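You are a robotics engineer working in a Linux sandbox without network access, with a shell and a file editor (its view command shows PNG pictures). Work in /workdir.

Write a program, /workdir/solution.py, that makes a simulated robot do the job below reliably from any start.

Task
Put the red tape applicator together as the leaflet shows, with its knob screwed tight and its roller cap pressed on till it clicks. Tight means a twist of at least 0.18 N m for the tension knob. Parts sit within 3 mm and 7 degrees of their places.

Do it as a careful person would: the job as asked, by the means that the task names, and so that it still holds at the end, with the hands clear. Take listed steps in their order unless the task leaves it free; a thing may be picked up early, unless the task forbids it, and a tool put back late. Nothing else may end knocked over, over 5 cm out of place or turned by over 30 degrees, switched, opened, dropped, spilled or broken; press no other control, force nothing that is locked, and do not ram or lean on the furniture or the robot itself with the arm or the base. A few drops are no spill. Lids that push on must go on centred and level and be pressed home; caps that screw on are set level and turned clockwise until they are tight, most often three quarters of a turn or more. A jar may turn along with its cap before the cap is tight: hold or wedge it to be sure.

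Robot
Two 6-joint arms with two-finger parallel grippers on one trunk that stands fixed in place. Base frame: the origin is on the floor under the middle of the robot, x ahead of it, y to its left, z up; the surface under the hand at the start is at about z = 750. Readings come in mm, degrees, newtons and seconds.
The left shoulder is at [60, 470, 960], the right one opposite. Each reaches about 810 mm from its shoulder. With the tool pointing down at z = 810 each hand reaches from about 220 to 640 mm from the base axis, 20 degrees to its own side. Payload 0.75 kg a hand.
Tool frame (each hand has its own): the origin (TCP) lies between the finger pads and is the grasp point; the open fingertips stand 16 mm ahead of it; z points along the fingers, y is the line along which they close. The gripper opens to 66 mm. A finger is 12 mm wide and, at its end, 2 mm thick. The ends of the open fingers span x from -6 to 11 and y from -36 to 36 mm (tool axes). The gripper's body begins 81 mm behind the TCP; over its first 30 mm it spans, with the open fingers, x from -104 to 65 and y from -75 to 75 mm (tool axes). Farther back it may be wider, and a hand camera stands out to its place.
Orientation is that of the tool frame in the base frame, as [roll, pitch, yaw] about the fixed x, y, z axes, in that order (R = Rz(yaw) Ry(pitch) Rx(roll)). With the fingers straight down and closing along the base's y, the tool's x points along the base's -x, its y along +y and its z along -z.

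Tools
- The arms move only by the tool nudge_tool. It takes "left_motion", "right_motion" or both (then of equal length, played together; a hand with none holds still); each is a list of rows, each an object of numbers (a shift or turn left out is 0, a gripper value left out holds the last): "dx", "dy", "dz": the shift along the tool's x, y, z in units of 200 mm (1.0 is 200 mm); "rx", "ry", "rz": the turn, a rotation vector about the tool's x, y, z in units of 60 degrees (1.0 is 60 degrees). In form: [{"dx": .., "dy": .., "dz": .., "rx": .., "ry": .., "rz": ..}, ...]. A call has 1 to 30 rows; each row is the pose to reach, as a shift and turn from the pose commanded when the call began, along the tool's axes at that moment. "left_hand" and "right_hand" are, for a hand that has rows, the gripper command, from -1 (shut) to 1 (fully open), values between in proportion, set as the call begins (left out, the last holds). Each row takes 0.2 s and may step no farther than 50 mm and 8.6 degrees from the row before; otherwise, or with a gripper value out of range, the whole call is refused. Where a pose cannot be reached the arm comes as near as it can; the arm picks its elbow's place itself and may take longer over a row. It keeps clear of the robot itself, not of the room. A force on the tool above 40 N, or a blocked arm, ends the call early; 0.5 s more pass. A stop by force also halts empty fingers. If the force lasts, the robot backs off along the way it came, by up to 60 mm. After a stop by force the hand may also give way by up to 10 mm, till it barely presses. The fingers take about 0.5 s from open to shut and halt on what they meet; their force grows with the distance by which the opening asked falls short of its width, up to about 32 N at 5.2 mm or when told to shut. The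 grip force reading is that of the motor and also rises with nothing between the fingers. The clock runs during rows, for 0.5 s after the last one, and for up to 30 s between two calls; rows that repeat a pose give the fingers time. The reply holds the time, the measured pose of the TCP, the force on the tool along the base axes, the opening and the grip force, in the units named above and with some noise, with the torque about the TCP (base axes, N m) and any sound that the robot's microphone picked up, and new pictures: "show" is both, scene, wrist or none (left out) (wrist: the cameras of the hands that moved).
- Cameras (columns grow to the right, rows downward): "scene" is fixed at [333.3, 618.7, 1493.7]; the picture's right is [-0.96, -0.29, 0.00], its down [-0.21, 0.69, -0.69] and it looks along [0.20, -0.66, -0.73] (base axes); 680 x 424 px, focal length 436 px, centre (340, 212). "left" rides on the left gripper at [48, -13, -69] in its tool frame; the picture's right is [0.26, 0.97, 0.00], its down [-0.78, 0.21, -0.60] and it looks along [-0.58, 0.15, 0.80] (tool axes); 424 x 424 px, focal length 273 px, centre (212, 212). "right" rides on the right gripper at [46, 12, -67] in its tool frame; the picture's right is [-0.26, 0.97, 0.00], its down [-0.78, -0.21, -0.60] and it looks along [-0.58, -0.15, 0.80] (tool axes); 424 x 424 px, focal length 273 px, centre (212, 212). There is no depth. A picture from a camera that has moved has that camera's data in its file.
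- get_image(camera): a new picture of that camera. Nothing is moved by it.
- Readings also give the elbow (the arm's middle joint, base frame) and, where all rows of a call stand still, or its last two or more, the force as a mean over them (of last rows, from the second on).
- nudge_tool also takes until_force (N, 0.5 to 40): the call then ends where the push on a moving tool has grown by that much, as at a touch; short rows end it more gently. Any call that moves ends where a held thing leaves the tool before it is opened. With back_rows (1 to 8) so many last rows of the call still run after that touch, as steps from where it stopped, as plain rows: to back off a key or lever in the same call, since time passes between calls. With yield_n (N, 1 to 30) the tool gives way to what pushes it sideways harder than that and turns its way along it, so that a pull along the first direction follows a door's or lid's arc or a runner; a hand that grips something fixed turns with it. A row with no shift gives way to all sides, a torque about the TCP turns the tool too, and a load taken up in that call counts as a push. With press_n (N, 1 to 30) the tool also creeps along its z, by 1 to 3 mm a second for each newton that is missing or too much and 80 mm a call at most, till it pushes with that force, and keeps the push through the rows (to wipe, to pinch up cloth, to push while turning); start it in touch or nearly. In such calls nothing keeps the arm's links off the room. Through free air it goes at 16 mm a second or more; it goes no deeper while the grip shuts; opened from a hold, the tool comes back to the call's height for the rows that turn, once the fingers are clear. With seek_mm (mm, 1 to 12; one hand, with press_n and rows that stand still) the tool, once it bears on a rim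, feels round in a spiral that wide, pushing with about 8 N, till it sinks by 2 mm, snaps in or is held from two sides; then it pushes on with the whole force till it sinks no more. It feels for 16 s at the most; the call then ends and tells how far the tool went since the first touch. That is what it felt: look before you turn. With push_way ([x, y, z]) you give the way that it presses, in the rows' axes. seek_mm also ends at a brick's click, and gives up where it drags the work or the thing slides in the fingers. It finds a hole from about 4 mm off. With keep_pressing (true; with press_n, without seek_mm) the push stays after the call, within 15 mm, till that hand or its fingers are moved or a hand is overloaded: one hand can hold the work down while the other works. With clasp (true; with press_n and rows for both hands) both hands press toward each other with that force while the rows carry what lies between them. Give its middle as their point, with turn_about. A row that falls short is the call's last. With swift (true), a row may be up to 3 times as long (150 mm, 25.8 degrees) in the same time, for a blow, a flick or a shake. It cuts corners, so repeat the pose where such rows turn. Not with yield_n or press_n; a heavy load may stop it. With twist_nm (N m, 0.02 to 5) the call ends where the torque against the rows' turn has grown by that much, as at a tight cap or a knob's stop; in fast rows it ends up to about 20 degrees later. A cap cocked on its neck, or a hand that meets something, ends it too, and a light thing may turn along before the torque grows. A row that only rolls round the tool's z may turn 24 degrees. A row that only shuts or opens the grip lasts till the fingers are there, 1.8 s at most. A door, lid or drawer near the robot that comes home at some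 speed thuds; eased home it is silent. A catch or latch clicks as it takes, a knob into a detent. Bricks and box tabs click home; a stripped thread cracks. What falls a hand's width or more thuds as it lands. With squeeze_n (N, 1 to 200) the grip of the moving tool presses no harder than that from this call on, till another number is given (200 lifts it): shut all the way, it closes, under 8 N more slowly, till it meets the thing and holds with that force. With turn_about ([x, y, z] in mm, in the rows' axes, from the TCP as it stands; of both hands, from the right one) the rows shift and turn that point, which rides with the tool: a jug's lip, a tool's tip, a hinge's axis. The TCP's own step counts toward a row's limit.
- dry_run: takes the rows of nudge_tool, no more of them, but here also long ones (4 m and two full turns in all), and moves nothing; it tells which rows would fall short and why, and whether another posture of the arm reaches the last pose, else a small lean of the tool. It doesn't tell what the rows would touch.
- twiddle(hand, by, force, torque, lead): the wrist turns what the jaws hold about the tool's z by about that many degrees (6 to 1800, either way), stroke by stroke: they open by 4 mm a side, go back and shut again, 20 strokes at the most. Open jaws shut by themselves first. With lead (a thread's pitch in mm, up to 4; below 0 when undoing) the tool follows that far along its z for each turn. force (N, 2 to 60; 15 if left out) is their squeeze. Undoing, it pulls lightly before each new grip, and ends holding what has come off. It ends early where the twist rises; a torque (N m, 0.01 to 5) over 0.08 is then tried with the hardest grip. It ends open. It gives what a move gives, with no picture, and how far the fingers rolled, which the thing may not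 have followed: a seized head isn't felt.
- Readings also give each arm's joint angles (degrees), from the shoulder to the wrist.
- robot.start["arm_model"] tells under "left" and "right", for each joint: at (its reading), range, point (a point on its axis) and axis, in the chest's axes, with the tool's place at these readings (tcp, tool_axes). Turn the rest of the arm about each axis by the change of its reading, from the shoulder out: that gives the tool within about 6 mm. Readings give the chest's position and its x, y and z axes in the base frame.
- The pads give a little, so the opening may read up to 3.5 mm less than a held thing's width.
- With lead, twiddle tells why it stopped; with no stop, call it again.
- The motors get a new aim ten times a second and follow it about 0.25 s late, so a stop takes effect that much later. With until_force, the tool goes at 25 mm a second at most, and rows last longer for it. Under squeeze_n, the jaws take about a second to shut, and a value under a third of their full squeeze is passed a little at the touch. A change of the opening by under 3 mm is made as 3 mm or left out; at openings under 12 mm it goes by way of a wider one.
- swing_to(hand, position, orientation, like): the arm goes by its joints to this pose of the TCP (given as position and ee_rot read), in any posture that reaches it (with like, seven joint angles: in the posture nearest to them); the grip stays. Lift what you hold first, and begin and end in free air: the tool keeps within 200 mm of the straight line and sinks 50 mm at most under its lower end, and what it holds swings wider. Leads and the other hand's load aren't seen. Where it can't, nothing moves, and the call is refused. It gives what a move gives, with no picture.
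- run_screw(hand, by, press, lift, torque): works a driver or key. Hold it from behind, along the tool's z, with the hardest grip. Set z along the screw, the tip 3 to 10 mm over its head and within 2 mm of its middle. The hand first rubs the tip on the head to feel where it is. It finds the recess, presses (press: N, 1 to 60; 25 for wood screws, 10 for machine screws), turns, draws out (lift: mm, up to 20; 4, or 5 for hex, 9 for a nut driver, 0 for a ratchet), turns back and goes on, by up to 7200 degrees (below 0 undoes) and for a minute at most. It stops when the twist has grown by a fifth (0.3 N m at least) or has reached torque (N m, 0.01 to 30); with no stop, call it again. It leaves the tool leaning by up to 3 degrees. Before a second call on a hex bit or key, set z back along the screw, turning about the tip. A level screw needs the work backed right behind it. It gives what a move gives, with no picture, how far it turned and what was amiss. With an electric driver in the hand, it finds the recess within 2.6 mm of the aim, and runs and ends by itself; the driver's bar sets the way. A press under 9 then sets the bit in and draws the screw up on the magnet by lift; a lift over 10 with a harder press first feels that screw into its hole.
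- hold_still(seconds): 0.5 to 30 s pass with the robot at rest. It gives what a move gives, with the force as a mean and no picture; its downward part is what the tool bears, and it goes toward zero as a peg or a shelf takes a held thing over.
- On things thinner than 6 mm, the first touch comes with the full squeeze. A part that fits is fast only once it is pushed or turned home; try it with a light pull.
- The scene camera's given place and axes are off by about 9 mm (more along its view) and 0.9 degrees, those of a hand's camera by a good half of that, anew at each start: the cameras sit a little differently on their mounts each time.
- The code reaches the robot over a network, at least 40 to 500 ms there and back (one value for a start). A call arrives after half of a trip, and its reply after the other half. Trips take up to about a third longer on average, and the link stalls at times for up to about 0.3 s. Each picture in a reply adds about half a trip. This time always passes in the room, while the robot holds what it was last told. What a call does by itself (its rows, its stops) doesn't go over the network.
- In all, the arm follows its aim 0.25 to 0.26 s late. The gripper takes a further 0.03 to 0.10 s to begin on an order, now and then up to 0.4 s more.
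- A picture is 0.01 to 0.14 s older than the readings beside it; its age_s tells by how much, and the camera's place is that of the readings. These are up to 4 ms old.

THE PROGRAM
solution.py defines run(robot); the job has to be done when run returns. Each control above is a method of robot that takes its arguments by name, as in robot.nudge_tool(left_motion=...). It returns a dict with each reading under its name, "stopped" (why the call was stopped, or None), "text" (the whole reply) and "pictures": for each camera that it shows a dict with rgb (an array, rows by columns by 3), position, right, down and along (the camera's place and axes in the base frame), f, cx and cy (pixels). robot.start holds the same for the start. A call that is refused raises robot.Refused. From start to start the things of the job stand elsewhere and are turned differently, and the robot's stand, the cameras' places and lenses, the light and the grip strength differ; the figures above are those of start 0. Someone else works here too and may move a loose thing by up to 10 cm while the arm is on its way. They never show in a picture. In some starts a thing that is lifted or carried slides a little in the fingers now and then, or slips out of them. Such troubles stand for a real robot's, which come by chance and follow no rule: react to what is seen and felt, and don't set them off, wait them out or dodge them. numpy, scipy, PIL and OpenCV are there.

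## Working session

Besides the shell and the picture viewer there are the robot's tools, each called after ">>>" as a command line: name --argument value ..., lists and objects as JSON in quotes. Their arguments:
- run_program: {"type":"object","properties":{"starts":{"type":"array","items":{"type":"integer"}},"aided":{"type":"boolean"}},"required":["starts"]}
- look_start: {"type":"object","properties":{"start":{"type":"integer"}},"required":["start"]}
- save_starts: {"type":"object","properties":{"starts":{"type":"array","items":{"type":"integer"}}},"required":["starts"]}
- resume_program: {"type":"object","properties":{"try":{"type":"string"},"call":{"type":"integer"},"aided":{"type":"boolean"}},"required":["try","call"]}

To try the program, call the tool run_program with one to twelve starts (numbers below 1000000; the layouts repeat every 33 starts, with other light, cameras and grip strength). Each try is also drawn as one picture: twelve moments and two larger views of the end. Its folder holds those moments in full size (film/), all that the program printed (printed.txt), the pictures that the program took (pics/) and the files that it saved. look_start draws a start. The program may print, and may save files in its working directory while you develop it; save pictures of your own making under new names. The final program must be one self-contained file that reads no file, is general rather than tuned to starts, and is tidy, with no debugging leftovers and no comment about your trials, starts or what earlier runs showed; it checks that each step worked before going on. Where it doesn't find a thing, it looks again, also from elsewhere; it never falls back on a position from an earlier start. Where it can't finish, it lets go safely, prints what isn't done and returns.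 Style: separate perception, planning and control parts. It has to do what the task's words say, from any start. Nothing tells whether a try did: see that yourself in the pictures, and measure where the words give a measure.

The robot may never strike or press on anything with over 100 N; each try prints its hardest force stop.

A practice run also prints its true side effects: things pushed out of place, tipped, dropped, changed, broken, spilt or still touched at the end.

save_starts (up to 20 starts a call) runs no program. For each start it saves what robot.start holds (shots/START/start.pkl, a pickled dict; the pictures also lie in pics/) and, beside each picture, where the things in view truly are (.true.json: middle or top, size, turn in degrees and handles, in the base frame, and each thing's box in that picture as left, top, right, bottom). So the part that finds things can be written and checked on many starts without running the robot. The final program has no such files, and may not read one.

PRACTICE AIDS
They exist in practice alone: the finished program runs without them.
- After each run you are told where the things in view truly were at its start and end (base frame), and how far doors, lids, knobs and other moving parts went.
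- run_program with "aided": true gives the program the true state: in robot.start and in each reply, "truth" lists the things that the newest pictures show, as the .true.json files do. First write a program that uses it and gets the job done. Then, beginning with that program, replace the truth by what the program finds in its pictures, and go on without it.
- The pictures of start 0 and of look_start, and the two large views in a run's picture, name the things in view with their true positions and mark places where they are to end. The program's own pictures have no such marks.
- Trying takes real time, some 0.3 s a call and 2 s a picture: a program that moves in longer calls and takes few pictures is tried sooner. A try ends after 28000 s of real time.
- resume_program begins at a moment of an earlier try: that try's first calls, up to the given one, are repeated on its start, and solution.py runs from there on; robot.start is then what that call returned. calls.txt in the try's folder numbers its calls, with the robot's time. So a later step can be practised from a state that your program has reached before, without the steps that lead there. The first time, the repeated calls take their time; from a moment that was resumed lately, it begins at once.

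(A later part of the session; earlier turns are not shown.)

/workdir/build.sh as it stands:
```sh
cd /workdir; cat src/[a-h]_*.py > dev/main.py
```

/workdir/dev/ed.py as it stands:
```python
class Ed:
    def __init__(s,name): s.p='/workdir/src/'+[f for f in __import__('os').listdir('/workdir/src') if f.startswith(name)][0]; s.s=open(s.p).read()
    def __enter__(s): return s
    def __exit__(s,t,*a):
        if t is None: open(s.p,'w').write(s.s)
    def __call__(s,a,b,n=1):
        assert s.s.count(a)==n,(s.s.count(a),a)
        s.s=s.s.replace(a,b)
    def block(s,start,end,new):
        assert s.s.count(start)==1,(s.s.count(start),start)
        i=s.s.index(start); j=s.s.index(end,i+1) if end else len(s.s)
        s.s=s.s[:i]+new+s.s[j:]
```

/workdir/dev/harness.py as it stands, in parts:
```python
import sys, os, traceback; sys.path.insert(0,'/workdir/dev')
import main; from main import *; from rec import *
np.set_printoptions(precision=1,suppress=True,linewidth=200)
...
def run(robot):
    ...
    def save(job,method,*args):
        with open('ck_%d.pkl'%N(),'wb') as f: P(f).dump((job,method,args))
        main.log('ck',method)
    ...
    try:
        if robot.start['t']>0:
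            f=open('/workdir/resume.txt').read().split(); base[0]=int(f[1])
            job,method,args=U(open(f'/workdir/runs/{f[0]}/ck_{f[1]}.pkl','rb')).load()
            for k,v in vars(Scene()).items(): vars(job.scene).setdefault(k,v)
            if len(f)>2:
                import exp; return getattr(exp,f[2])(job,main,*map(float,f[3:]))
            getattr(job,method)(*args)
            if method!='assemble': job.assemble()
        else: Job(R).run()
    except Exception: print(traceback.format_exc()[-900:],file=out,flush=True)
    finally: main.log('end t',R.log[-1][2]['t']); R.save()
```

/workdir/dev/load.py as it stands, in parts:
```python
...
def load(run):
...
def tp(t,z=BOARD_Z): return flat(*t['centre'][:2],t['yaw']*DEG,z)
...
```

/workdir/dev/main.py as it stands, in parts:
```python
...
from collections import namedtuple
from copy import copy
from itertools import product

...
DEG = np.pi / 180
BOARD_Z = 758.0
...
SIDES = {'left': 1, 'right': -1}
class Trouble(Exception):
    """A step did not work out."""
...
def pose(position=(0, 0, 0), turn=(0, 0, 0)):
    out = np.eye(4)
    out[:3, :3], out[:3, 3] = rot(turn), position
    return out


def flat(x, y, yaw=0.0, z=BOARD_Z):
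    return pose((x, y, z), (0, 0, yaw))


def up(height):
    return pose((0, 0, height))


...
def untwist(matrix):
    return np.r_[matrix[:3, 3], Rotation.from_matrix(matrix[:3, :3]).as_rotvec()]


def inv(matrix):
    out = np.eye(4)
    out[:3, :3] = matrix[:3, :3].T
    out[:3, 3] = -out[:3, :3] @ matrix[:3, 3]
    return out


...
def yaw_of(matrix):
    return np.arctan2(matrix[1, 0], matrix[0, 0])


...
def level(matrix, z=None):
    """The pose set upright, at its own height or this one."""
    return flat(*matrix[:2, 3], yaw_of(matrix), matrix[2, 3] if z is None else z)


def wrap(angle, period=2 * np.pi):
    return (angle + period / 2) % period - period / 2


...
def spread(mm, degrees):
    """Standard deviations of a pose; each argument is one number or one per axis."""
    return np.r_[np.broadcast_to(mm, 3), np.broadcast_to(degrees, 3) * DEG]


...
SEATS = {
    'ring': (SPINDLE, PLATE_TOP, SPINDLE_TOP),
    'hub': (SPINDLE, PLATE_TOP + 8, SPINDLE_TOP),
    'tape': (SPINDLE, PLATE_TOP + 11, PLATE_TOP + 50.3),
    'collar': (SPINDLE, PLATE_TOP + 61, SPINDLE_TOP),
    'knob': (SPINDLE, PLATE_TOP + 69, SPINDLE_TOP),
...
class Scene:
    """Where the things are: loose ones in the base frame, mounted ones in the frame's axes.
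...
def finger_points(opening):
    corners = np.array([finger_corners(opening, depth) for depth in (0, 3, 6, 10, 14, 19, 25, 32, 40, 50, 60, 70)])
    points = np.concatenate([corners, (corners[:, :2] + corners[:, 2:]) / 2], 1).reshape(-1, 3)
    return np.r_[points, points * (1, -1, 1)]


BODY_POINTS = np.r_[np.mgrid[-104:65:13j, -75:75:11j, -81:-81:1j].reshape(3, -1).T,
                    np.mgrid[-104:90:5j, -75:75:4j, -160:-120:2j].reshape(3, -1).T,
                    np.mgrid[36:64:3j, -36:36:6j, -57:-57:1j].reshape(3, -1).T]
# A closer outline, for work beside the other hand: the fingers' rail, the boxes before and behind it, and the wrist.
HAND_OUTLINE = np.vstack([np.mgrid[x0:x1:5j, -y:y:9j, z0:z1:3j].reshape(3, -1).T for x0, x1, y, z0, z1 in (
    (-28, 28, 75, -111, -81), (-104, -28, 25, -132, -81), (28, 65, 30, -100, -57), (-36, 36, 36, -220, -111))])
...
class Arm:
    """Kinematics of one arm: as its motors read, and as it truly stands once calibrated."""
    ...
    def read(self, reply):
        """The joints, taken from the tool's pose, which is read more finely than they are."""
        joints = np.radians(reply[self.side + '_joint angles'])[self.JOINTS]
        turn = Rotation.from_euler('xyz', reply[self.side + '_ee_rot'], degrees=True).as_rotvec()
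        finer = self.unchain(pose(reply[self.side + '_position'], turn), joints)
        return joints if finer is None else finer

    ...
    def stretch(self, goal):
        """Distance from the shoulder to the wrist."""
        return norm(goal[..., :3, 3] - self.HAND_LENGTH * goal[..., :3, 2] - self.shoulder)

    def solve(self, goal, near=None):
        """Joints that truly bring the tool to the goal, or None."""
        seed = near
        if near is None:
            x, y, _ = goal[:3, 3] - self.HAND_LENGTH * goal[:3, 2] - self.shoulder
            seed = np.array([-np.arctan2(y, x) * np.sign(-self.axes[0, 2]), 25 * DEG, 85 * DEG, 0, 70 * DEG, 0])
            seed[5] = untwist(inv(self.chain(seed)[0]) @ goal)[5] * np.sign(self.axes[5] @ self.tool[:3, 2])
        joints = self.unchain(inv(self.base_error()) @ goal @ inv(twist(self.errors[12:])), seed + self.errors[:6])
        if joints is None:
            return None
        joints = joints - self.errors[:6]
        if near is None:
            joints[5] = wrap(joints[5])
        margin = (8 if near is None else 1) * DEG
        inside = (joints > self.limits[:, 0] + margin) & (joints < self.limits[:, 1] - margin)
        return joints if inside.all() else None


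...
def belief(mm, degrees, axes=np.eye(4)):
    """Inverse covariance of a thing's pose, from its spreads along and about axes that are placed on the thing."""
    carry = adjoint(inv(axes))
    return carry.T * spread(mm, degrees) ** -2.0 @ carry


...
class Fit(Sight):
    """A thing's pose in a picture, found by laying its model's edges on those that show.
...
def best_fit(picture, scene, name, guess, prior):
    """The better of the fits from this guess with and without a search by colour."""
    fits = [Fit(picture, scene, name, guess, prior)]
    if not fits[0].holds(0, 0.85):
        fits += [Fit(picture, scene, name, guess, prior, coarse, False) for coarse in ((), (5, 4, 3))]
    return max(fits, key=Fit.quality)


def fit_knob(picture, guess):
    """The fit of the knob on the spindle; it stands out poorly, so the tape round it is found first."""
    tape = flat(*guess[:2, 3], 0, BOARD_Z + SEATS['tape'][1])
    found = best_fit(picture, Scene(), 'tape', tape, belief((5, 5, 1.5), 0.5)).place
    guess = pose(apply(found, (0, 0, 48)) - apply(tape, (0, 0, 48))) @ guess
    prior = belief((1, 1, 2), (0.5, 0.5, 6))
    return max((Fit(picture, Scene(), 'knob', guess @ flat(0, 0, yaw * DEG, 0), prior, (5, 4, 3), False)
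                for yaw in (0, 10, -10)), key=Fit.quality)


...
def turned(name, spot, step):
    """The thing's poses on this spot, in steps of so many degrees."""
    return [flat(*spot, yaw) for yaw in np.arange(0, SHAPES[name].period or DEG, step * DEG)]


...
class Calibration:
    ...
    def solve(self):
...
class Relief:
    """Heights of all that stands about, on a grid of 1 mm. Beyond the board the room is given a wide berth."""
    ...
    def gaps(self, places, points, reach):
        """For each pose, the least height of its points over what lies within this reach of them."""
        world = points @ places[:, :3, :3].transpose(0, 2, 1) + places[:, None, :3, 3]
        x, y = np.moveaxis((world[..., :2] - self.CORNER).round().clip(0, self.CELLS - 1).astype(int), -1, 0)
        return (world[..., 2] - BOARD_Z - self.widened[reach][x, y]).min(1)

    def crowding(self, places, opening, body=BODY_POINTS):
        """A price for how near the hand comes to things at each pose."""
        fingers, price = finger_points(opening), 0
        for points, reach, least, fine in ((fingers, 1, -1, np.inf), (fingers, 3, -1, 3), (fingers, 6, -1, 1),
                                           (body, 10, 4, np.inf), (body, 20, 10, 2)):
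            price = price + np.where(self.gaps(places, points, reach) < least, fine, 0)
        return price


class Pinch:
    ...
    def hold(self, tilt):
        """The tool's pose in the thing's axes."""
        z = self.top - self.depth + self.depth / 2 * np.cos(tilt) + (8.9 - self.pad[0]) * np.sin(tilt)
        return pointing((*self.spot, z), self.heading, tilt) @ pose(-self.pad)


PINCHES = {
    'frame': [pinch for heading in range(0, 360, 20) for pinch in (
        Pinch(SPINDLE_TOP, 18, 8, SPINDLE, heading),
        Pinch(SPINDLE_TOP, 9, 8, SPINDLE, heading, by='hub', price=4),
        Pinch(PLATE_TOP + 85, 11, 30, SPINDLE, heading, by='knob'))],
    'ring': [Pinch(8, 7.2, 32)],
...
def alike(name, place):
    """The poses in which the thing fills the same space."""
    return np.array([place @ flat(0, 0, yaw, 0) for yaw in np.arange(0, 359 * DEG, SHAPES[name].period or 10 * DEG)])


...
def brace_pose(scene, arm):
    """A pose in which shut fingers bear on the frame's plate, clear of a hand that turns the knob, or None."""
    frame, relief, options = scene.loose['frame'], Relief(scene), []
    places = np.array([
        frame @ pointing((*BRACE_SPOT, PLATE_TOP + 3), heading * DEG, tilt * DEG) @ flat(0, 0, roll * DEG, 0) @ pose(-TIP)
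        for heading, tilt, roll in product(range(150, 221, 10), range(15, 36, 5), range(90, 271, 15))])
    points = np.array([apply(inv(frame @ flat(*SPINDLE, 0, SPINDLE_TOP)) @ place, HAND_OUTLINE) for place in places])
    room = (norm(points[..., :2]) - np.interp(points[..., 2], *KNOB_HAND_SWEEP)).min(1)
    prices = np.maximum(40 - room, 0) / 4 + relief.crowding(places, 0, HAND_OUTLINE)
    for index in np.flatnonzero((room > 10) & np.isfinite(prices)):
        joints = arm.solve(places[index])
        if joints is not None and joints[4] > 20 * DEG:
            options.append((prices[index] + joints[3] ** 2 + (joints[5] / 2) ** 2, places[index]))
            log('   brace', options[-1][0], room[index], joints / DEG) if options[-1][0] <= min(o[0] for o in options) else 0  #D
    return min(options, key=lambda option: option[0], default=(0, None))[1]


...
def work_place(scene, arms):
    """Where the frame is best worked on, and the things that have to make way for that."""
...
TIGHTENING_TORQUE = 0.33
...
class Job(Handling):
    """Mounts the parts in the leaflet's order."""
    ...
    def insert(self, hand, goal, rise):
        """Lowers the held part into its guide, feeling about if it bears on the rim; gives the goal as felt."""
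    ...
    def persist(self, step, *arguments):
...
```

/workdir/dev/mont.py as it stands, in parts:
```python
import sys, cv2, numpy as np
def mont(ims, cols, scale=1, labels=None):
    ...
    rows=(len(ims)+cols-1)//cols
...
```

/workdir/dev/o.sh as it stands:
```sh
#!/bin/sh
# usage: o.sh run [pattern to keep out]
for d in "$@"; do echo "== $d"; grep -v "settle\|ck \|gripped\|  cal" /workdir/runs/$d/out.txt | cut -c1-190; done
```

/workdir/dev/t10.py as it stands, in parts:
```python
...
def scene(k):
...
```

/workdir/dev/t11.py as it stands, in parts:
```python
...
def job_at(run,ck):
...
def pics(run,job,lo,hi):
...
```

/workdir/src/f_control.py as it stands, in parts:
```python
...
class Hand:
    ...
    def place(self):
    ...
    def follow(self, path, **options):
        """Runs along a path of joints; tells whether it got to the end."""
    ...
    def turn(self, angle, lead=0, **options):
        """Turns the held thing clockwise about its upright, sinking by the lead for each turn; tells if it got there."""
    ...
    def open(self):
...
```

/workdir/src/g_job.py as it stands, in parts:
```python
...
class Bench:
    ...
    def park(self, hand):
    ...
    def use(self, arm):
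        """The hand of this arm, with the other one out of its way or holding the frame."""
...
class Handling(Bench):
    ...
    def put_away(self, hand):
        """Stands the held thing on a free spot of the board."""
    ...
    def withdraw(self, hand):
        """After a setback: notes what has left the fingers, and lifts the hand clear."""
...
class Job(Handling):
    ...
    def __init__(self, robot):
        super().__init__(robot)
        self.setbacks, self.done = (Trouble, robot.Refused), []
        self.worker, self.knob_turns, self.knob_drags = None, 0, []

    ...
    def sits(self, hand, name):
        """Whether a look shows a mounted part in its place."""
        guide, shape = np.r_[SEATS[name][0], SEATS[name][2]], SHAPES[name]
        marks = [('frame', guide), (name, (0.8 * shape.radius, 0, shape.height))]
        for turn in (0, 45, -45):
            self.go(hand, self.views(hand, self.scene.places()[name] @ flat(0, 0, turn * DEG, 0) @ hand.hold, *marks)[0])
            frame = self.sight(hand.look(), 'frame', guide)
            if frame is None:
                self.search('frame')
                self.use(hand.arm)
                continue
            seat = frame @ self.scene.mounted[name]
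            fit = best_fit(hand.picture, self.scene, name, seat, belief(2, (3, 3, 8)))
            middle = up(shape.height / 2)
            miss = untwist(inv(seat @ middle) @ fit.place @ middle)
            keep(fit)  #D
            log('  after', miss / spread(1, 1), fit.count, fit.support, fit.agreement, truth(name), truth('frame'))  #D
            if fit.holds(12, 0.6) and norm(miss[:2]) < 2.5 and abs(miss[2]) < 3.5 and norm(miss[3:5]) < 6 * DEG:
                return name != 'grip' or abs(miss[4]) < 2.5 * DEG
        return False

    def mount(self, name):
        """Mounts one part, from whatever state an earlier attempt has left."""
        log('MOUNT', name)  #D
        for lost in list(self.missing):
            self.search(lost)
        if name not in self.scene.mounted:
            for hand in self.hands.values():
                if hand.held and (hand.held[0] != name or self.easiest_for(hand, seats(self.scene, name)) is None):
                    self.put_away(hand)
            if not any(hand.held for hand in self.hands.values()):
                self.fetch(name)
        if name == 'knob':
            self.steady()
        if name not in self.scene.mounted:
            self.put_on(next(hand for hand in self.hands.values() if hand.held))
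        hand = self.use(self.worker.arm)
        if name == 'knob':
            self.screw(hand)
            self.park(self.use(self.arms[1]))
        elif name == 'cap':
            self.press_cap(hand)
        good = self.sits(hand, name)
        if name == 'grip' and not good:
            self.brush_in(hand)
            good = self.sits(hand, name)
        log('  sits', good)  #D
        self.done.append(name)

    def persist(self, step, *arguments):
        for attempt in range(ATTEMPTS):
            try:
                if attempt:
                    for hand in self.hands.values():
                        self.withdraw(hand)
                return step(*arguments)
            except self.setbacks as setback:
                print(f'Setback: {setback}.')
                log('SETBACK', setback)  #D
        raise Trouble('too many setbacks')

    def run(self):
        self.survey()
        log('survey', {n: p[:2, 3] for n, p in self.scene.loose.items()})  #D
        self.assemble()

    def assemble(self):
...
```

>>> resume_program --try "019_start5" --call 227 --aided true

```text
start 5: the program ran to its end; ended at 895 s after 139 calls; force stops 0; side effects: hd frame is still touched; hd knob is still touched; hd grip is still touched; picture: runs/024_start5/film.png
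truly, at the start (base frame, mm): applicator frame middle [506.0, -49.0, 799.0], turned 92.0 degrees; brake ring middle [492.0, 246.0, 762.0], turned -42.0 degrees; tape hub middle [461.0, 129.0, 784.0], turned 61.0 degrees; parcel tape middle [309.0, 328.0, 782.0], turned -161.0 degrees; pressure collar middle [410.0, 37.0, 762.0], turned 165.0 degrees; press roller middle [297.0, -231.0, 785.0], turned 60.0 degrees; tear bar middle [463.0, -255.0, 792.0], turned -90.0 degrees; palm grip middle [340.0, -129.0, 779.0], turned -34.0 degrees; tension knob middle [265.0, 209.0, 766.0], turned 51.0 degrees; roller cap middle [410.0, -150.0, 765.0], turned -156.0 degrees; applicator board middle [405.0, -20.0, 754.0], turned -90.0 degrees; slotted holder middle [465.0, -255.0, 768.0], turned -90.0 degrees
truly, at the end (base frame, mm): applicator frame middle [328.0, -3.0, 799.0], turned -107.0 degrees; tape hub middle [324.0, 25.0, 795.0], turned 79.0 degrees; parcel tape middle [325.0, 24.0, 796.0], turned 167.0 degrees; pressure collar middle [324.0, 25.0, 826.0], turned 132.0 degrees; press roller middle [298.0, -231.0, 785.0], turned 60.0 degrees; tear bar middle [464.0, -255.0, 792.0], turned -90.0 degrees; palm grip middle [344.0, -133.0, 779.0], turned -34.0 degrees; tension knob middle [325.0, 25.0, 838.0], turned -14.0 degrees; roller cap middle [411.0, -150.0, 765.0], turned -156.0 degrees; applicator board middle [406.0, -20.0, 754.0], turned -90.0 degrees; slotted holder middle [466.0, -255.0, 768.0], turned -90.0 degrees; applicator leaflet middle [736.0, 122.0, 883.0], turned -86.0 degrees
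Setback: the knob is not between the fingers.
```

```bash
cd /workdir && sh dev/o.sh $(basename runs/024*) | cut -c1-150 | head -70
```

```text
== 024_start5
227 MOUNT knob
230   seen frame ([313.7 8.0 757.7] -93.10 395 0.81 0.80) T[309 2 758 y-94 t0]
230    brace 11.03 15.80 [52.4 31.8 107.4 23.7 23.2 103.3]
230    brace 9.51 18.92 [52.5 31.8 107.6 24.0 23.1 118.1]
239   braced [62.2 22.1 6.0] [-0.7 7.6 8.0] (-2.90 -3.00 12.10)
242   in hand [0.0 0.4 -0.4] [0.1 -0.0 0.0] 129 0.97 0.86 29.60
242   seen frame ([313.5 7.8 758.3] -93.06 174 0.96 0.95) T[309 2 758 y-94 t0]
248    feel [0.0 0.0] [-0.3 0.3 -4.1] (-0.60 -0.40 6.50)
250    turn 0 -134.69 0.14 [305.2 32.9 837.1] 29.60 (-4.50 5.60 3.80)
254    knob [0.4 -0.8 0.5] 0.43 0.91 0.87 T[301 28 837 y-90 t0] T[310 2 758 y-94 t0]
258    turn 0.32 -132.64 0.12 [305.6 33.0 836.6] 30.40 (-0.70 1.20 -5.10)
262    knob [1.2 -1.0 0.6] -1.48 0.90 0.85 T[301 28 836 y30 t0] T[311 2 758 y-94 t0]
266    turn 0.99 -133.38 0.11 [306.7 32.6 835.4] 31.00 (6.70 -12.20 -1.10)
270    knob [1.9 -1.2 0.6] 0.43 0.86 0.83 T[302 28 835 y150 t0] T[311 1 758 y-94 t0]
275    turn 1.65 -132.45 0.19 [307.2 32.4 834.3] 29.90 (3.80 -6.00 -1.60)
279    knob [3.0 -1.5 0.5] 1.42 0.86 0.83 T[303 27 834 y-88 t0] T[312 1 758 y-94 t0]
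284    turn 2.31 -130.56 0.10 [308.7 32.3 833.2] 30.40 (6.10 -11.10 -0.30)
288    knob [3.8 -1.5 0.4] -0.53 0.90 0.85 T[304 27 834 y32 t0] T[313 1 758 y-94 t0]
292    turn 2.98 -130.46 0.10 [308.5 32.2 832.2] 31.00 (5.30 -13.20 -1.20)
296    knob [4.6 -2.0 0.3] -0.13 0.90 0.86 T[304 27 833 y153 t0] T[314 0 758 y-94 t0]
302    turn 3.64 -130.09 0.13 [311.1 31.5 831.8] 29.60 (3.30 -6.90 -3.90)
306    knob [5.5 -2.0 0.4] 1.50 0.90 0.83 T[305 27 832 y-85 t0] T[314 0 758 y-95 t0]
311    turn 4.30 -128.50 0.16 [310.2 31.8 832.2] 30.40 (5.50 -10.70 0.80)
315    knob [5.9 -2.4 0.4] -1.52 0.90 0.84 T[306 27 831 y34 t0] T[315 0 758 y-95 t0]
319    turn 4.97 -129.06 0.15 [310.3 31.5 829.4] 31.00 (3.30 -7.10 -2.00)
323    knob [6.0 -2.3 0.5] 1.77 0.89 0.82 T[306 27 830 y156 t0] T[315 0 758 y-95 t0]
328    stopped: stopped in row 19 (left hand): the torque grew by the amount asked; the commanded pose is now the measured one
328    turn 5.63 -27.38 -0.33 [310.8 31.7 829.7] 29.90 (-0.80 2.10 -1.20)
332    knob [6.9 -2.5 0.5] 1.84 0.92 0.80 T[306 27 830 y18 t0] T[316 0 758 y-95 t0]
338    tight 121.91 0.13 [311.5 29.9 831.7] 30.40 (-5.80 7.70 3.90)
339    tight 118.56 -0.01 [311.4 30.1 831.7] 30.20 (-6.80 10.50 3.30)
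340    tight 116.12 0.21 [311.2 29.9 831.6] 29.90 (-8.10 9.40 3.10)
341    tight 113.04 0.23 [311.5 29.9 831.6] 29.90 (-5.90 8.00 4.30)
342    tight 110.15 0.21 [312.0 29.9 831.5] 29.90 (-6.90 10.80 2.90)
343    tight 107.35 0.25 [312.5 29.3 831.6] 29.60 (-0.40 0.30 4.20)
344    tight 104.03 0.28 [314.3 30.2 831.3] 29.60 (-1.30 1.40 4.70)
345    tight 101.21 0.35 [314.5 30.2 831.2] 29.60 (-6.90 10.80 2.80)
346    tight 98.45 0.37 [315.2 30.1 831.4] 29.60 (-0.80 0.50 5.70)
347    tight 95.32 0.38 [315.9 30.2 831.3] 29.60 (-3.60 5.20 4.20)
348    tight 92.64 0.44 [316.0 30.3 831.3] 29.60 (-5.30 9.70 2.90)
349    tight 89.49 0.49 [316.3 31.0 831.4] 29.90 (-5.30 8.70 2.70)
350    tight 86.69 0.54 [317.2 31.5 831.5] 29.90 (-5.30 10.30 2.40)
351    tight 83.47 0.42 [317.6 31.6 831.4] 29.90 (-5.40 10.00 3.20)
352    tight 80.54 0.40 [318.6 31.8 831.4] 30.20 (-1.30 4.00 3.50)
353    tight 77.57 0.39 [318.4 31.8 831.4] 30.40 (-4.10 9.10 2.30)
354    tight 74.36 0.33 [318.1 31.9 831.4] 30.70 (-6.10 10.90 4.20)
355    tight 71.34 0.31 [317.4 32.1 831.1] 30.70 (-5.50 12.90 4.90)
356    tight 68.04 0.27 [317.7 31.4 831.2] 31.00 (-0.40 2.50 4.80)
357    tight 65.13 0.07 [317.8 31.7 831.2] 30.70 (0.10 -0.10 5.30)
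358    tight 62.09 0.07 [317.1 32.3 831.0] 30.20 (-2.40 5.40 5.40)
359    tight 59.16 0.22 [317.1 32.4 831.0] 29.90 (3.30 -2.70 8.00)
360    tight 56.31 0.22 [316.8 32.7 831.0] 29.60 (3.10 -3.40 8.10)
361    tight 53.50 0.21 [316.6 33.0 831.0] 29.30 (-1.60 5.40 6.20)
362    tight 50.52 0.25 [316.7 33.3 830.9] 29.30 (-0.70 4.70 4.50)
363    tight 47.47 0.31 [317.0 33.7 830.9] 29.30 (2.30 -0.50 8.50)
364    tight 43.83 0.14 [315.8 34.9 831.0] 28.40 (-1.50 5.40 7.30)
365    tight 41.21 0.11 [316.2 35.2 831.0] 27.80 (0.00 2.10 8.30)
366 SETBACK the knob is not between the fingers
  File "solution.py", line 34, in run
    import exp; return getattr(exp,f[2])(job,main,*map(float,f[3:]))
                       ~~~~~~~~~~~~~~~~~^^^^^^^^^^^^^^^^^^^^^^^^^^^^
  File "/workdir/dev/exp.py", line 4, in experiment
    job.persist(job.mount,'knob')
    ~~~~~~~~~~~^^^^^^^^^^^^^^^^^^
  File "/workdir/dev/main.py", line 1817, in persist
    raise Trouble('too many setbacks')
main.Trouble: too many setbacks

366 end t 894.40
```

```bash
cd /workdir && python3 - <<'E'
import sys; sys.path.insert(0,'dev')
from ed import Ed
with Ed('g') as r:
    r("""        grasp = level(fit.place) @ hand.hold
""","""        self.scene.loose['frame'] = pose((*(fit.place - knob)[:2, 3], 0)) @ self.scene.loose['frame']
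        grasp = level(fit.place) @ hand.hold
""")
    r.block("    def tighten(self","    def brush_in",'''    def tighten(self, hand, drag):
        """Turns on in short steps till the twist, less the wrist's own drag, is high enough; False if it never is."""
        twists, peak = [0], 0
        for _ in range(25):
            hand.turn(3 * DEG)
            twists.append(hand.torque - drag)
            log('   tight', hand.joints[5] / DEG, twists[-1], (hand.place @ hand.held[1])[:3, 3], hand.opening, hand.reply[hand.side + '_wrist_force'])  #D
            peak = max(peak, np.mean(twists[-2:]))
            slipped = max(twists[-2:]) < peak - 0.1
            if peak > TIGHTENING_TORQUE or slipped:
                break
        return peak > TIGHTENING_TORQUE

''')
E
sh build.sh; cat > dev/exp.py <<'E'
def experiment(job,main,limit):
    from main import DEG
    main.TIGHTENING_TORQUE=limit; main.ATTEMPTS=1
    h=job.hands['left']; h.pinch=main.PINCHES['knob'][0]; h.hold=h.pinch.hold(0)
    old=main.Job.tighten
    def tighten(s,hand,drag):
        ok=old(s,hand,drag); main.log('drag',drag)
        for way in (-1,1):
            for k in range(8):
                hand.follow([hand.target-way*main.np.r_[0,0,0,0,0,1.5*DEG]]*1)
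                main.log('hyst',way,hand.aim[5]/DEG,hand.joints[5]/DEG,hand.torque)
        return ok
    main.Job.tighten=tighten
    job.persist(job.mount,'knob')
E
echo "019_start5 227 experiment 0.33" > resume.txt
```

```text
(no output)
```

>>> resume_program --try "019_start5" --call 227 --aided true

```text
start 5: the program ran to its end; ended at 928 s after 154 calls; force stops 0; side effects: none; picture: runs/025_start5/film.png
truly, at the start (base frame, mm): applicator frame middle [506.0, -49.0, 799.0], turned 92.0 degrees; brake ring middle [492.0, 246.0, 762.0], turned -42.0 degrees; tape hub middle [461.0, 129.0, 784.0], turned 61.0 degrees; parcel tape middle [309.0, 328.0, 782.0], turned -161.0 degrees; pressure collar middle [410.0, 37.0, 762.0], turned 165.0 degrees; press roller middle [297.0, -231.0, 785.0], turned 60.0 degrees; tear bar middle [463.0, -255.0, 792.0], turned -90.0 degrees; palm grip middle [340.0, -129.0, 779.0], turned -34.0 degrees; tension knob middle [265.0, 209.0, 766.0], turned 51.0 degrees; roller cap middle [410.0, -150.0, 765.0], turned -156.0 degrees; applicator board middle [405.0, -20.0, 754.0], turned -90.0 degrees; slotted holder middle [465.0, -255.0, 768.0], turned -90.0 degrees
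truly, at the end (base frame, mm): applicator frame middle [317.0, -2.0, 799.0], turned -99.0 degrees; tape hub middle [309.0, 25.0, 795.0], turned 87.0 degrees; parcel tape middle [308.0, 24.0, 796.0], turned 175.0 degrees; pressure collar middle [309.0, 25.0, 826.0], turned 140.0 degrees; press roller middle [298.0, -231.0, 785.0], turned 60.0 degrees; tear bar middle [463.0, -255.0, 792.0], turned -90.0 degrees; palm grip middle [344.0, -135.0, 779.0], turned -34.0 degrees; tension knob middle [309.0, 25.0, 838.0], turned 2.0 degrees; roller cap middle [411.0, -150.0, 765.0], turned -156.0 degrees; applicator board middle [406.0, -20.0, 754.0], turned -90.0 degrees; slotted holder middle [466.0, -255.0, 768.0], turned -90.0 degrees
```

```bash
cd /workdir && sh dev/o.sh $(basename runs/025*) | cut -c1-130 | tail -42
```

```text
290    turn 2.31 -129.03 0.13 [305.9 33.5 833.3] 30.40 (5.70 -10.10 0.80)
294    knob [1.3 -0.8 0.4] -0.08 0.95 0.88 T[301 29 834 y34 t0] T[310 2 758 y-95 t0]
299    turn 2.98 -128.74 0.11 [307.9 33.0 833.6] 31.00 (5.70 -9.80 -0.10)
303    knob [1.2 -0.3 0.3] 0.95 0.94 0.86 T[302 28 833 y155 t0] T[311 1 758 y-96 t0]
310    turn 3.64 -127.28 0.22 [308.6 33.1 832.5] 29.90 (4.10 -6.50 -1.00)
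314    knob [1.5 0.2 0.5] 1.39 0.95 0.87 T[304 28 832 y-82 t0] T[312 1 758 y-96 t0]
318    turn 4.30 -125.62 0.14 [309.4 33.2 831.1] 30.40 (5.20 -9.90 0.30)
322    knob [1.2 -0.4 0.6] 1.07 0.91 0.86 T[305 28 831 y37 t0] T[313 1 758 y-96 t0]
329    turn 4.97 -123.80 0.17 [310.6 32.7 831.8] 31.00 (6.00 -10.30 1.20)
333    knob [0.9 -0.2 0.6] -0.27 0.91 0.84 T[306 28 830 y159 t0] T[314 1 758 y-97 t0]
338    stopped: stopped in row 20 (left hand): the torque grew by the amount asked; the commanded pose is now the measured one
338    turn 5.63 -32.38 -0.36 [311.2 33.0 830.3] 29.90 (0.60 -0.20 -1.10)
342    knob [1.3 -0.2 0.4] 2.84 0.93 0.85 T[307 28 830 y14 t0] T[315 1 758 y-97 t0]
349    tight 118.53 0.07 [310.5 30.5 831.3] 30.40 (0.30 -1.10 9.00)
350    tight 115.32 0.01 [310.3 30.2 831.1] 30.20 (-4.50 8.50 5.20)
351    tight 112.55 0.12 [310.0 30.1 831.0] 29.90 (-4.50 8.50 5.70)
352    tight 109.62 0.23 [310.3 30.1 831.1] 29.60 (-4.90 8.20 5.50)
353    tight 106.72 0.26 [310.3 30.1 831.0] 29.60 (-5.30 8.00 5.20)
354    tight 103.84 0.29 [310.2 30.2 831.0] 29.60 (-4.60 8.40 5.30)
355    tight 100.69 0.33 [310.4 30.2 831.0] 29.60 (-6.40 11.60 4.60)
356    tight 97.79 0.34 [310.4 30.4 831.0] 29.60 (-5.40 8.60 4.80)
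356 drag 0.16
357 hyst -1 97.29 97.58 -0.22
358 hyst -1 98.79 98.89 -0.34
359 hyst -1 100.29 100.40 -0.35
360 hyst -1 101.79 101.82 -0.35
361 hyst -1 103.29 103.43 -0.35
362 hyst -1 104.79 105.14 -0.38
363 hyst -1 106.29 106.64 -0.32
364 hyst -1 107.79 107.87 -0.38
365 hyst 1 105.93 107.98 0.35
366 hyst 1 104.43 106.59 0.32
367 hyst 1 102.93 105.12 0.39
368 hyst 1 101.43 103.39 0.35
369 hyst 1 99.93 102.40 0.45
370 hyst 1 98.43 100.33 0.34
371 hyst 1 96.93 99.02 0.35
372 hyst 1 95.43 98.17 0.45
381   seen frame ([321.3 3.4 757.8] -97.76 316 0.82 0.85) T[317 -2 758 y-99 t0]
381   after [-0.1 0.6 0.3 0.7 -1.0 -0.4] 138 0.68 0.64 T[309 25 830 y2 t0] T[317 -2 758 y-99 t0]
381   sits True
381 end t 927.50
```

```bash
cd /workdir && python3 - <<'E'
import sys; sys.path.insert(0,'dev')
from ed import Ed
with Ed('g') as r:
    r("TIGHTENING_TORQUE = 0.33","# The twist that the knob is given, and the least that counts when the fingers slip; both leave room for friction.\nTWIST_WANTED, TWIST_ENOUGH = 0.38, 0.31")
    r("if peak > TIGHTENING_TORQUE or slipped:","if peak > TWIST_WANTED or slipped:")
    r("return peak > TIGHTENING_TORQUE","return peak > TWIST_ENOUGH")
E
sh build.sh; for r in 018_start0 019_start1 019_start3 019_start4; do echo $r; awk '/MOUNT/{n=$3} / after /{print n,$0}' runs/$r/out.txt | sed 's/T\[.*\] T\[.*//' | cut -c1-90; done; python3 - <<'E'
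import glob,cv2,numpy as np,re
ims=[]
for r in ['018_start0','019_start1','019_start3','019_start4']:
    L=open(f'/workdir/runs/{r}/out.txt').read().splitlines(); n=None; row=[]
    for l in L:
        if 'MOUNT' in l: n=l.split()[2]
        if ' after ' in l and n=='bar' and len(row)<2:
            im=cv2.imread(f'/workdir/runs/{r}/fit_%03d_bar.jpg'%int(l.split()[0])); row.append(cv2.resize(im,(400,400),interpolation=cv2.INTER_AREA))
    ims.append(np.vstack((row*2)[:2]))
cv2.imwrite('/workdir/v/a.png',np.hstack(ims))
E
```

```text
018_start0
ring 200   after [-0.4 -0.5 2.4 1.1 -2.8 0.5] 54 0.85 0.88 
hub 227   after [-0.6 0.3 1.6 0.2 -0.1 1.0] 67 0.99 0.97 
tape 252   after [-0.2 -0.8 0.0 0.2 -1.3 0.9] 136 1.00 1.00 
collar 275   after [-0.8 -0.4 1.5 0.2 -0.6 0.9] 89 0.97 0.95 
knob 438   after [-0.0 0.0 0.0 0.0 0.0 0.0] 0 0.00 0.00 
roller 462   after [0.3 -0.2 1.1 -0.2 -0.6 0.8] 42 0.95 0.96 
cap 488   after [0.1 -0.1 1.6 0.0 0.0 -0.0] 31 0.97 0.97 
bar 515   after [-0.3 0.2 -3.3 -0.9 1.1 -2.1] 29 0.90 0.67 
grip 541   after [3.2 -0.6 -1.5 1.0 -1.2 0.4] 69 0.96 0.97 
019_start1
ring 108   after [-0.4 0.5 2.9 -0.1 -2.9 0.2] 63 1.00 1.00 
hub 136   after [0.5 -0.4 1.0 0.4 -0.1 -0.1] 393 0.99 0.98 
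tape 167   after [1.7 -0.0 -0.1 0.3 -0.4 0.9] 465 1.00 1.00 
collar 197   after [-0.1 -0.4 0.7 -0.3 -0.6 -0.6] 88 0.80 0.77 
knob 336   after [-0.3 -0.7 0.5 -0.2 -0.3 3.0] 139 0.85 0.80 
roller 366   after [0.6 -0.8 -0.4 -1.2 -0.7 -0.8] 73 0.95 0.96 
cap 394   after [0.3 0.3 3.4 -0.2 -0.3 1.6] 53 1.00 1.00 
bar 425   after [-0.9 0.7 0.4 0.3 -1.5 -2.8] 40 0.38 0.47 
bar 427   after [-0.7 -0.9 1.6 2.9 0.9 -0.3] 55 0.87 0.82 
grip 450   after [0.3 0.5 0.4 0.5 0.3 -0.1] 130 0.95 0.93 
019_start3
ring 101   after [0.4 0.3 1.0 1.1 -0.7 0.1] 44 1.00 1.00 
hub 127   after [-0.1 0.2 0.7 0.4 0.0 0.1] 380 0.99 0.98 
tape 153   after [-0.2 -1.0 -0.1 0.3 -0.1 1.3] 458 1.00 1.00 
collar 177   after [0.3 -0.2 0.6 -1.5 -1.2 -0.8] 78 0.86 0.85 
knob 352   after [-0.1 -0.7 0.6 -0.2 -0.1 -3.9] 135 0.83 0.77 
roller 379   after [0.6 -0.0 0.0 -1.1 -0.7 2.7] 76 0.98 0.95 
cap 409   after [-0.2 -0.0 2.4 0.2 0.3 -1.6] 57 1.00 0.95 
bar 440   after [1.5 0.4 -0.5 0.8 1.9 -0.4] 50 0.58 0.42 
bar 442   after [0.5 0.3 0.1 0.6 0.2 -1.2] 54 0.19 0.41 
bar 444   after [-0.5 0.7 -0.9 1.3 2.0 0.6] 50 0.76 0.52 
grip 471   after [0.4 0.6 0.1 0.3 0.3 -0.0] 124 0.97 0.96 
019_start4
ring 114   after [-0.3 -0.1 3.1 1.4 -2.6 2.5] 61 0.98 0.98 
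hub 138   after [0.4 0.0 1.2 0.4 -0.0 -0.4] 389 0.98 0.95 
tape 166   after [1.0 -0.0 0.0 0.1 -0.0 -0.8] 499 0.90 0.91 
collar 192   after [-0.4 0.7 0.0 -1.4 -3.7 -1.6] 84 0.72 0.69 
knob 340   after [0.3 -0.2 0.9 -0.0 -1.5 -6.8] 130 0.59 0.57 
knob 342   after [0.1 0.1 -0.0 0.5 -0.9 -1.8] 115 0.58 0.62 
knob 346   after [-0.6 -0.8 1.2 -0.3 -0.8 -7.0] 113 0.73 0.67 
roller 373   after [0.2 0.3 0.4 -0.4 -0.4 -2.7] 97 0.95 0.91 
cap 398   after [-0.3 -0.1 2.6 0.3 0.2 0.5] 58 1.00 0.95 
bar 427   after [1.6 0.2 -0.3 0.8 1.5 -0.7] 48 0.52 0.48 
bar 429   after [-0.5 0.3 -0.6 1.3 2.0 -0.7] 51 0.11 0.39 
bar 431   after [0.0 0.1 -0.8 0.4 -0.4 -0.8] 51 0.69 0.49 
grip 459   after [-0.3 0.1 0.3 0.4 0.7 -0.1] 132 0.87 0.86 
```

View /workdir/v/a.png

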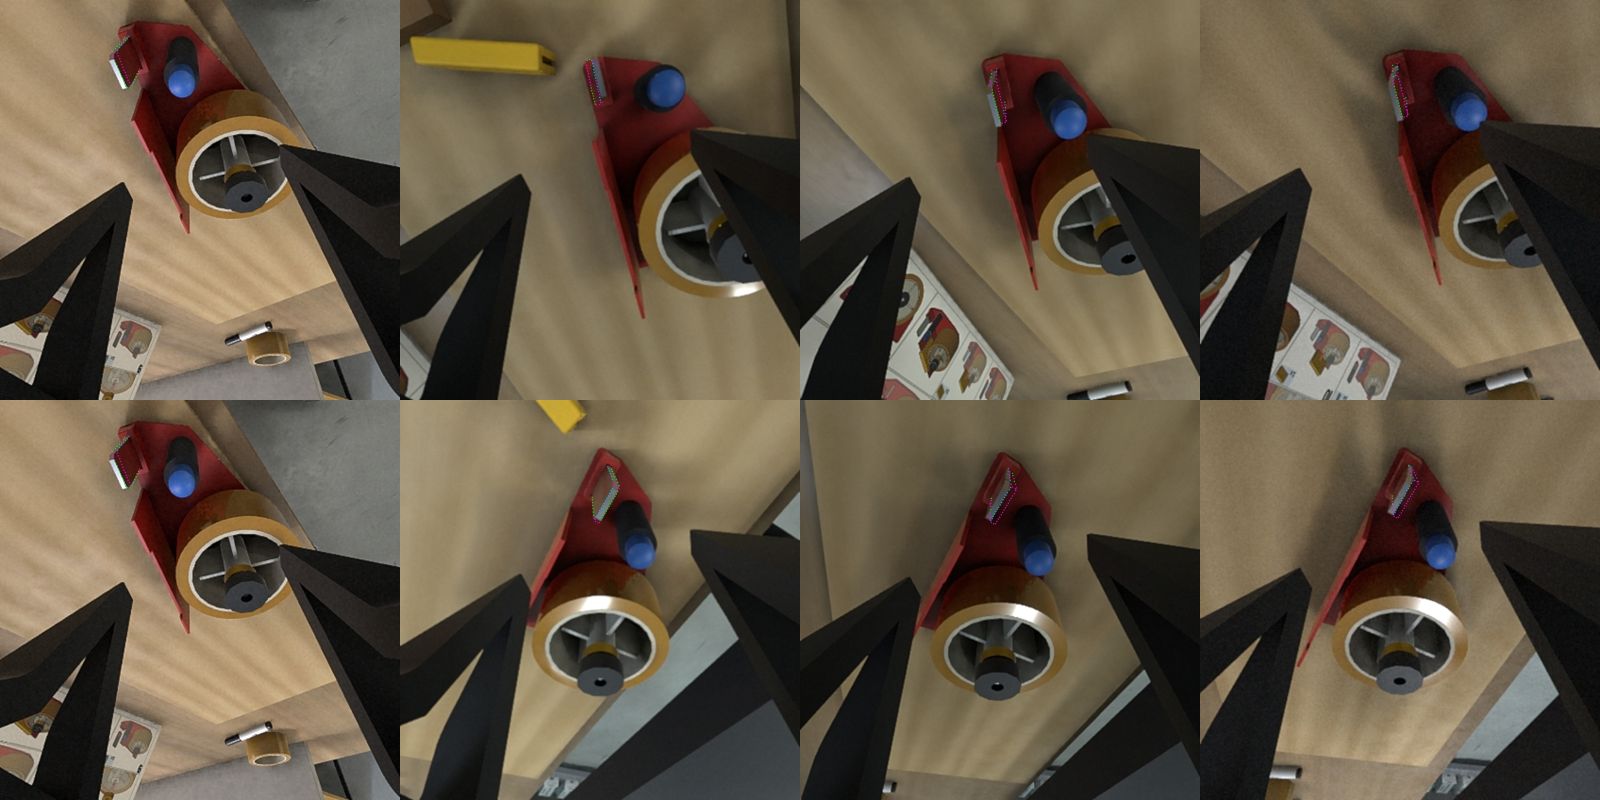

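```bash
cd /workdir/dev && cat > t16.py <<'E'
from t11 import *
import glob,re
for run in ['018_start0','019_start1','019_start3','019_start4']:
    cks=sorted(int(re.findall(r'ck_(\d+)',f)[0]) for f in glob.glob(f'/workdir/runs/{run}/ck_*.pkl'))
    job=job_at(run,cks[-1]); sc=job.scene; n=None
    P={p.i:p for p in pics(run,job,150,600)}
    for l in open(f'/workdir/runs/{run}/out.txt'):
        if 'MOUNT' in l: n=l.split()[2]
        if ' after ' in l and n=='bar':
            p=P[int(l.split()[0])]; fr=best_fit(p,sc,'frame',sc.loose['frame'],belief((3,3,1),(.3,.3,2))).place; sc.loose['frame']=fr; seat=fr@sc.mounted['bar']
            o=[]
            for dx in (0,):
              for lean in (-4,0,4):
                f=best_fit(p,sc,'bar',seat@up(8)@pose((dx,0,0),(lean*DEG,0,0))@up(-8),belief(1,(2,3,3)))
                o.append((round(f.support,2),round(f.agreement,2),(untwist(inv(seat@up(30))@f.place@up(30))/spread(1,1)).round(1)))
            print(run,p.i,max(o,key=lambda x:x[0]+x[1]))
E
OMP_NUM_THREADS=1 python3 t16.py; python3 - <<'E'
import json,sys; sys.path.insert(0,'/workdir/dev'); import rec
for k in (14,28):
    T={}
    for c in ('scene','left','right'):
        d=json.load(open(f'/workdir/shots/{k}/pics/000_{c}.true.json')); d=d if isinstance(d,list) else d['things']
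        T.update({rec.NAMES[t['name']]:t for t in d if t['name'] in rec.NAMES})
    print(k,{n:(round(t['centre'][0]),round(t['centre'][1]),round(t['yaw'])) for n,t in T.items()})
E
```

```text
018_start0 515 (np.float64(0.9), np.float64(0.89), array([ 0.1,  1.3, -0.4, -3.9,  0.1, -1.2]))
019_start1 425 (np.float64(0.93), np.float64(0.93), array([-0.5, -0.9, -0.2,  3.3, -0.6, -0.6]))
019_start1 427 (np.float64(0.87), np.float64(0.83), array([-0.7, -1. ,  0.6,  2.7, -0.2, -0.4]))
019_start3 440 (np.float64(0.81), np.float64(0.81), array([ 0.4,  1. , -0.4, -3.9,  1.1, -0.2]))
019_start3 442 (np.float64(0.83), np.float64(0.82), array([-0.4,  1.4,  0.1, -3.3, -0.3,  0. ]))
019_start3 444 (np.float64(0.82), np.float64(0.84), array([-0.5,  1.3, -0.4, -3.3,  1.3,  0.4]))
019_start4 427 (np.float64(0.87), np.float64(0.83), array([ 0.2,  0.8, -0.4, -3.9,  1.2, -1.7]))
019_start4 429 (np.float64(0.86), np.float64(0.88), array([ 0.1,  1.5, -0.1, -2.5,  1.3, -0.3]))
019_start4 431 (np.float64(0.76), np.float64(0.7), array([-0.3,  0.9, -0.3, -3.8, -0.4, -1.1]))
14 {'frame': (620, 103, -29), 'ring': (455, 58, 98), 'hub': (512, 254, -82), 'tape': (447, 443, -13), 'collar': (541, 403, -89), 'roller': (411, -150, -150), 'bar': (563, -155, -90), 'grip': (495, -41, -79), 'knob': (378, 295, -86), 'cap': (642, -87, 151), 'board': (505, 80, -90), 'holder': (565, -155, -90)}
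28 {'frame': (613, 48, -29), 'ring': (367, 243, -125), 'hub': (621, 227, 132), 'tape': (466, 274, 105), 'collar': (379, 83, -90), 'roller': (378, -78, 82), 'bar': (563, -205, -90), 'grip': (668, -194, 157), 'knob': (474, 88, 64), 'cap': (424, -177, 107), 'board': (505, 30, -90), 'holder': (565, -205, -90)}
```

```bash
cd /workdir/dev && cat > t17.py <<'E'
from load import *
import json, rec, main
for k,name,gone in ((28,'grip',8),(14,'cap',6)):
    st=pickle.load(open(f'/workdir/shots/{k}/start.pkl','rb')); arms=[Arm(st,s) for s in SIDES]; T={}
    for c in ('scene','left','right'):
        d=json.load(open(f'/workdir/shots/{k}/pics/000_{c}.true.json')); d=d if isinstance(d,list) else d['things']
        T.update({rec.NAMES[t['name']]:t for t in d if t['name'] in rec.NAMES})
    S=Scene(); b=T.pop('board'); S.board=flat(*b['centre'][:2],(b['yaw']+90)*DEG)
    S.loose={n:tp(t,BOARD_Z+3*(n=='bar')) for n,t in T.items()}
    S.loose['frame']=work_place(S,arms)[0]
    for n in list(SEATS)[:gone]: S.loose.pop(n); S.mounted[n]=flat(*SEATS[n][0],0,SEATS[n][1])
    R=Relief(S); arm=arms[1]; pin=PINCHES[name][0]
    for tilt in (21,28,35,42,49):
        for s in alike(name,S.loose[name]):
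            pl=s@pin.hold(tilt*DEG); stv=max(arm.stretch(pl),arm.stretch(up(40)@pl))
            if stv<612:
                j=arm.solve(pl)
                print(name,tilt,round(wrap(yaw_of(s))/DEG),round(stv),[round(R.gaps(pl[None],finger_points(pin.width+11),k)[0]) for k in (1,3)],[round(R.gaps(pl[None],B,10)[0]) for B in (BODY_POINTS,HAND_OUTLINE)],j is not None and (j/DEG).round())
E
OMP_NUM_THREADS=1 python3 t17.py
```

```text
grip 28 -23 611 [31, 31] [50, 50] False
grip 35 -23 597 [31, 31] [40, 39] False
grip 42 -23 584 [31, 31] [29, 28] False
grip 49 -23 574 [31, 31] [18, 17] False
cap 28 11 610 [3, 3] [-22, 21] False
cap 28 21 605 [3, 3] [-22, -22] False
cap 28 31 602 [3, 3] [-1, -22] False
cap 28 41 603 [3, 3] [-1, -22] False
cap 28 51 607 [3, 3] [-22, -22] False
cap 35 1 601 [3, 3] [-5, 8] False
cap 35 11 590 [3, 3] [-32, 10] False
cap 35 21 583 [3, 3] [-32, -33] False
cap 35 31 580 [3, 3] [-32, -33] False
cap 35 41 581 [3, 3] [-32, -33] False
cap 35 51 586 [3, 3] [-32, -33] False
cap 35 61 595 [3, 3] [-32, -33] False
cap 35 71 608 [3, 3] [-13, 8] False
cap 42 -9 603 [3, 3] [2, -1] False
cap 42 1 586 [3, 3] [-7, -1] False
cap 42 11 572 [3, 3] [-43, -1] False
cap 42 21 564 [3, 3] [-43, -44] [ 36.  61.  54. -24.  26.  33.]
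cap 42 31 560 [3, 3] [-43, -44] [34. 60. 56. -5. 22.  7.]
cap 42 41 561 [3, 3] [-43, -44] [ 31.  60.  55.  16.  24. -22.]
cap 42 51 568 [3, 3] [-43, -44] [ 29.  62.  52.  30.  30. -44.]
cap 42 61 579 [3, 3] [-43, -44] False
cap 42 71 594 [3, 3] [-26, -1] False
cap 49 -9 593 [3, 3] [-10, -1] False
cap 49 1 573 [3, 3] [-18, -12] False
cap 49 11 558 [3, 3] [-54, -12] [ 39.  61.  57. -54.  26.  71.]
cap 49 21 547 [3, 3] [-54, -55] [ 37.  59.  62. -47.  16.  57.]
cap 49 31 543 [3, 3] [-54, -55] [ 34.  58.  64. -14.   9.  16.]
cap 49 41 545 [3, 3] [-54, -55] [ 31.  58.  63.  37.  12. -43.]
cap 49 51 552 [3, 3] [-54, -55] [ 28.  60.  60.  52.  21. -66.]
cap 49 61 565 [3, 3] [-54, -55] False
cap 49 71 583 [3, 3] [-29, -12] False
cap 49 81 605 [3, 3] [-18, -12] False
```

```bash
cd /workdir && python3 - <<'E'
import sys; sys.path.insert(0,'dev')
from ed import Ed
with Ed('c') as r:
    r("margin = (8 if near is None else 1) * DEG","margin = (np.array([8, 3, 8, 8, 8, 8]) if near is None else 1) * DEG")
    r("# A closer outline, for work beside the other hand: the fingers' rail, the boxes before and behind it, and the wrist.","# A closer outline: the fingers' rail, the boxes before and behind it, and the wrist.")
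with Ed('e') as r:
    r("def crowding(self, places, opening, body=BODY_POINTS):","def crowding(self, places, opening):")
    r("(body, 10, 4, np.inf), (body, 20, 10, 2)","(HAND_OUTLINE, 10, 4, np.inf), (HAND_OUTLINE, 20, 10, 2),\n                                           (BODY_POINTS, 10, 4, 2)")
    r("relief.crowding(places, 0, HAND_OUTLINE)","relief.crowding(places, 0)")
with Ed('d') as r:
    r('''def fit_knob(picture, guess):''','''def fit_seated(picture, scene, name, seat):
    """The fit of a part in its seat, where the bar leans to either side and the knob may be turned."""
    turns = {'bar': [(0, 0, 0), (4, 0, 0), (-4, 0, 0)], 'knob': [(0, 0, 0), (0, 0, 10), (0, 0, -10)]}.get(name, [(0, 0, 0)])
    return max((best_fit(picture, scene, name, seat @ pose(turn=np.radians(turn)), belief((2, 2, 1.5), (3, 3, 8)))
                for turn in turns), key=Fit.quality)


def fit_knob(picture, guess):''')
with Ed('g') as r:
    r("fit = best_fit(hand.picture, self.scene, name, seat, belief(2, (3, 3, 8)))","fit = fit_seated(hand.picture, self.scene, name, seat)")
    r("abs(miss[2]) < 3.5","abs(miss[2]) < 4")
    r("""        log('  sits', good)  #D
        self.done.append(name)
""","""        log('  sits', good)  #D
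        if not good:
            self.unconfirmed.append(name)
        self.done.append(name)
""")
    r("self.setbacks, self.done = (Trouble, robot.Refused), []","self.setbacks, self.done, self.unconfirmed = (Trouble, robot.Refused), [], []")
    r.block("    def run(self):",None,'''    def leave(self, hand):
        """Stands down what the hand still holds, and takes it clear."""
        if hand.held:
            self.put_away(hand)
        self.park(self.use(hand.arm))

    def run(self):
        try:
            if self.scene.board is None:  #D
                self.persist(self.survey)
            for name in SEATS:
                if name in self.done: continue  #D
                save(self, 'run')  #D
                self.persist(self.mount, name)
        except Trouble as trouble:
            print(f'Giving up: {trouble}.')
        finally:
            for hand in self.hands.values():
                with suppress(Trouble):
                    self.persist(self.leave, hand)
        undone = [name for name in SEATS if name not in self.done]
        print(f'Not mounted: {", ".join(undone)}.' if undone else 'All parts are mounted.')
        if self.unconfirmed:
            print(f'Not seen to sit right: {", ".join(self.unconfirmed)}.')


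def run(robot):
    Job(robot).run()
''')
    r('''            except self.setbacks as setback:
                print(f'Setback: {setback}.')
                log('SETBACK', setback)  #D
        raise Trouble('too many setbacks')
''','''            except self.setbacks as setback:
                print(f'Setback: {setback}.')
                log('SETBACK', setback)  #D
                save(self, 'run')  #D
        for hand in self.hands.values():
            with suppress(*self.setbacks):
                self.withdraw(hand)
        raise Trouble('too many setbacks')
''')
with Ed('a') as r:
    r("from copy import copy\n","from contextlib import suppress\nfrom copy import copy\n")
s=open('dev/harness.py').read()
s=s.replace("if method!='assemble': job.assemble()","if method!='run': job.run()").replace("import main; from main import *; from rec import *","import main; from main import *; from rec import *; del run")
open('dev/harness.py','w').write(s); open('solution.py','w').write(s)
E
sed -i "s/            if self.scene.board is None:  #D\n//" src/g_job.py; grep -n "scene.board is None:  #D" -A2 src/g_job.py; sh build.sh; cd dev;  OMP_NUM_THREADS=1 python3 t8.py 0 8 12 13 14 21 24 25 28
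```

```text
497:            if self.scene.board is None:  #D
498-                self.persist(self.survey)
499-            for name in SEATS:
0 [390  10] -90 -16 in-1 RI:l0/0 CO:l7/3 FR:r35/10 fr:l14/7 hu:l14/3 B:6/36
8 [390  10] -105 -18 in7 RI:l7/3 HU:r7/26 KN:l0/1 FR:r35/10 fr:l14/6 B:6/27
12 [390  10] -120 -10 in8 KN:l7/2 FR:l35/9 fr:l14/6 B:7/25 ro:r35/6
13 [350 -20] -90 -18 in12 HU:l0/1 fr:r0/1 ri:l21/4 co:l35/6 KN:r35/8 B:4/35
14 [390  10] -105 -19 in7 RI:l0/2 fr:l28/4 B:8/19 CA:NONE ca:NONE ba:r14/4
21 [390  20] -120 -10 in14 KN:l0/0 FR:l42/12 fr:l14/2 ri:l14/3 B:7/25
24 [350 -10] -90 -27 in8 fr:r0/1 co:l35/6 KN:l21/5 B:7/29
25 [320 -40] -90 -15 in29 fr:l0/0 B:4/35 gr:r35/7
28 [380   0] -120 -10 in4 CO:l0/0 RO:r0/0 fr:l35/6 B:7/25 gr:r35/7
```

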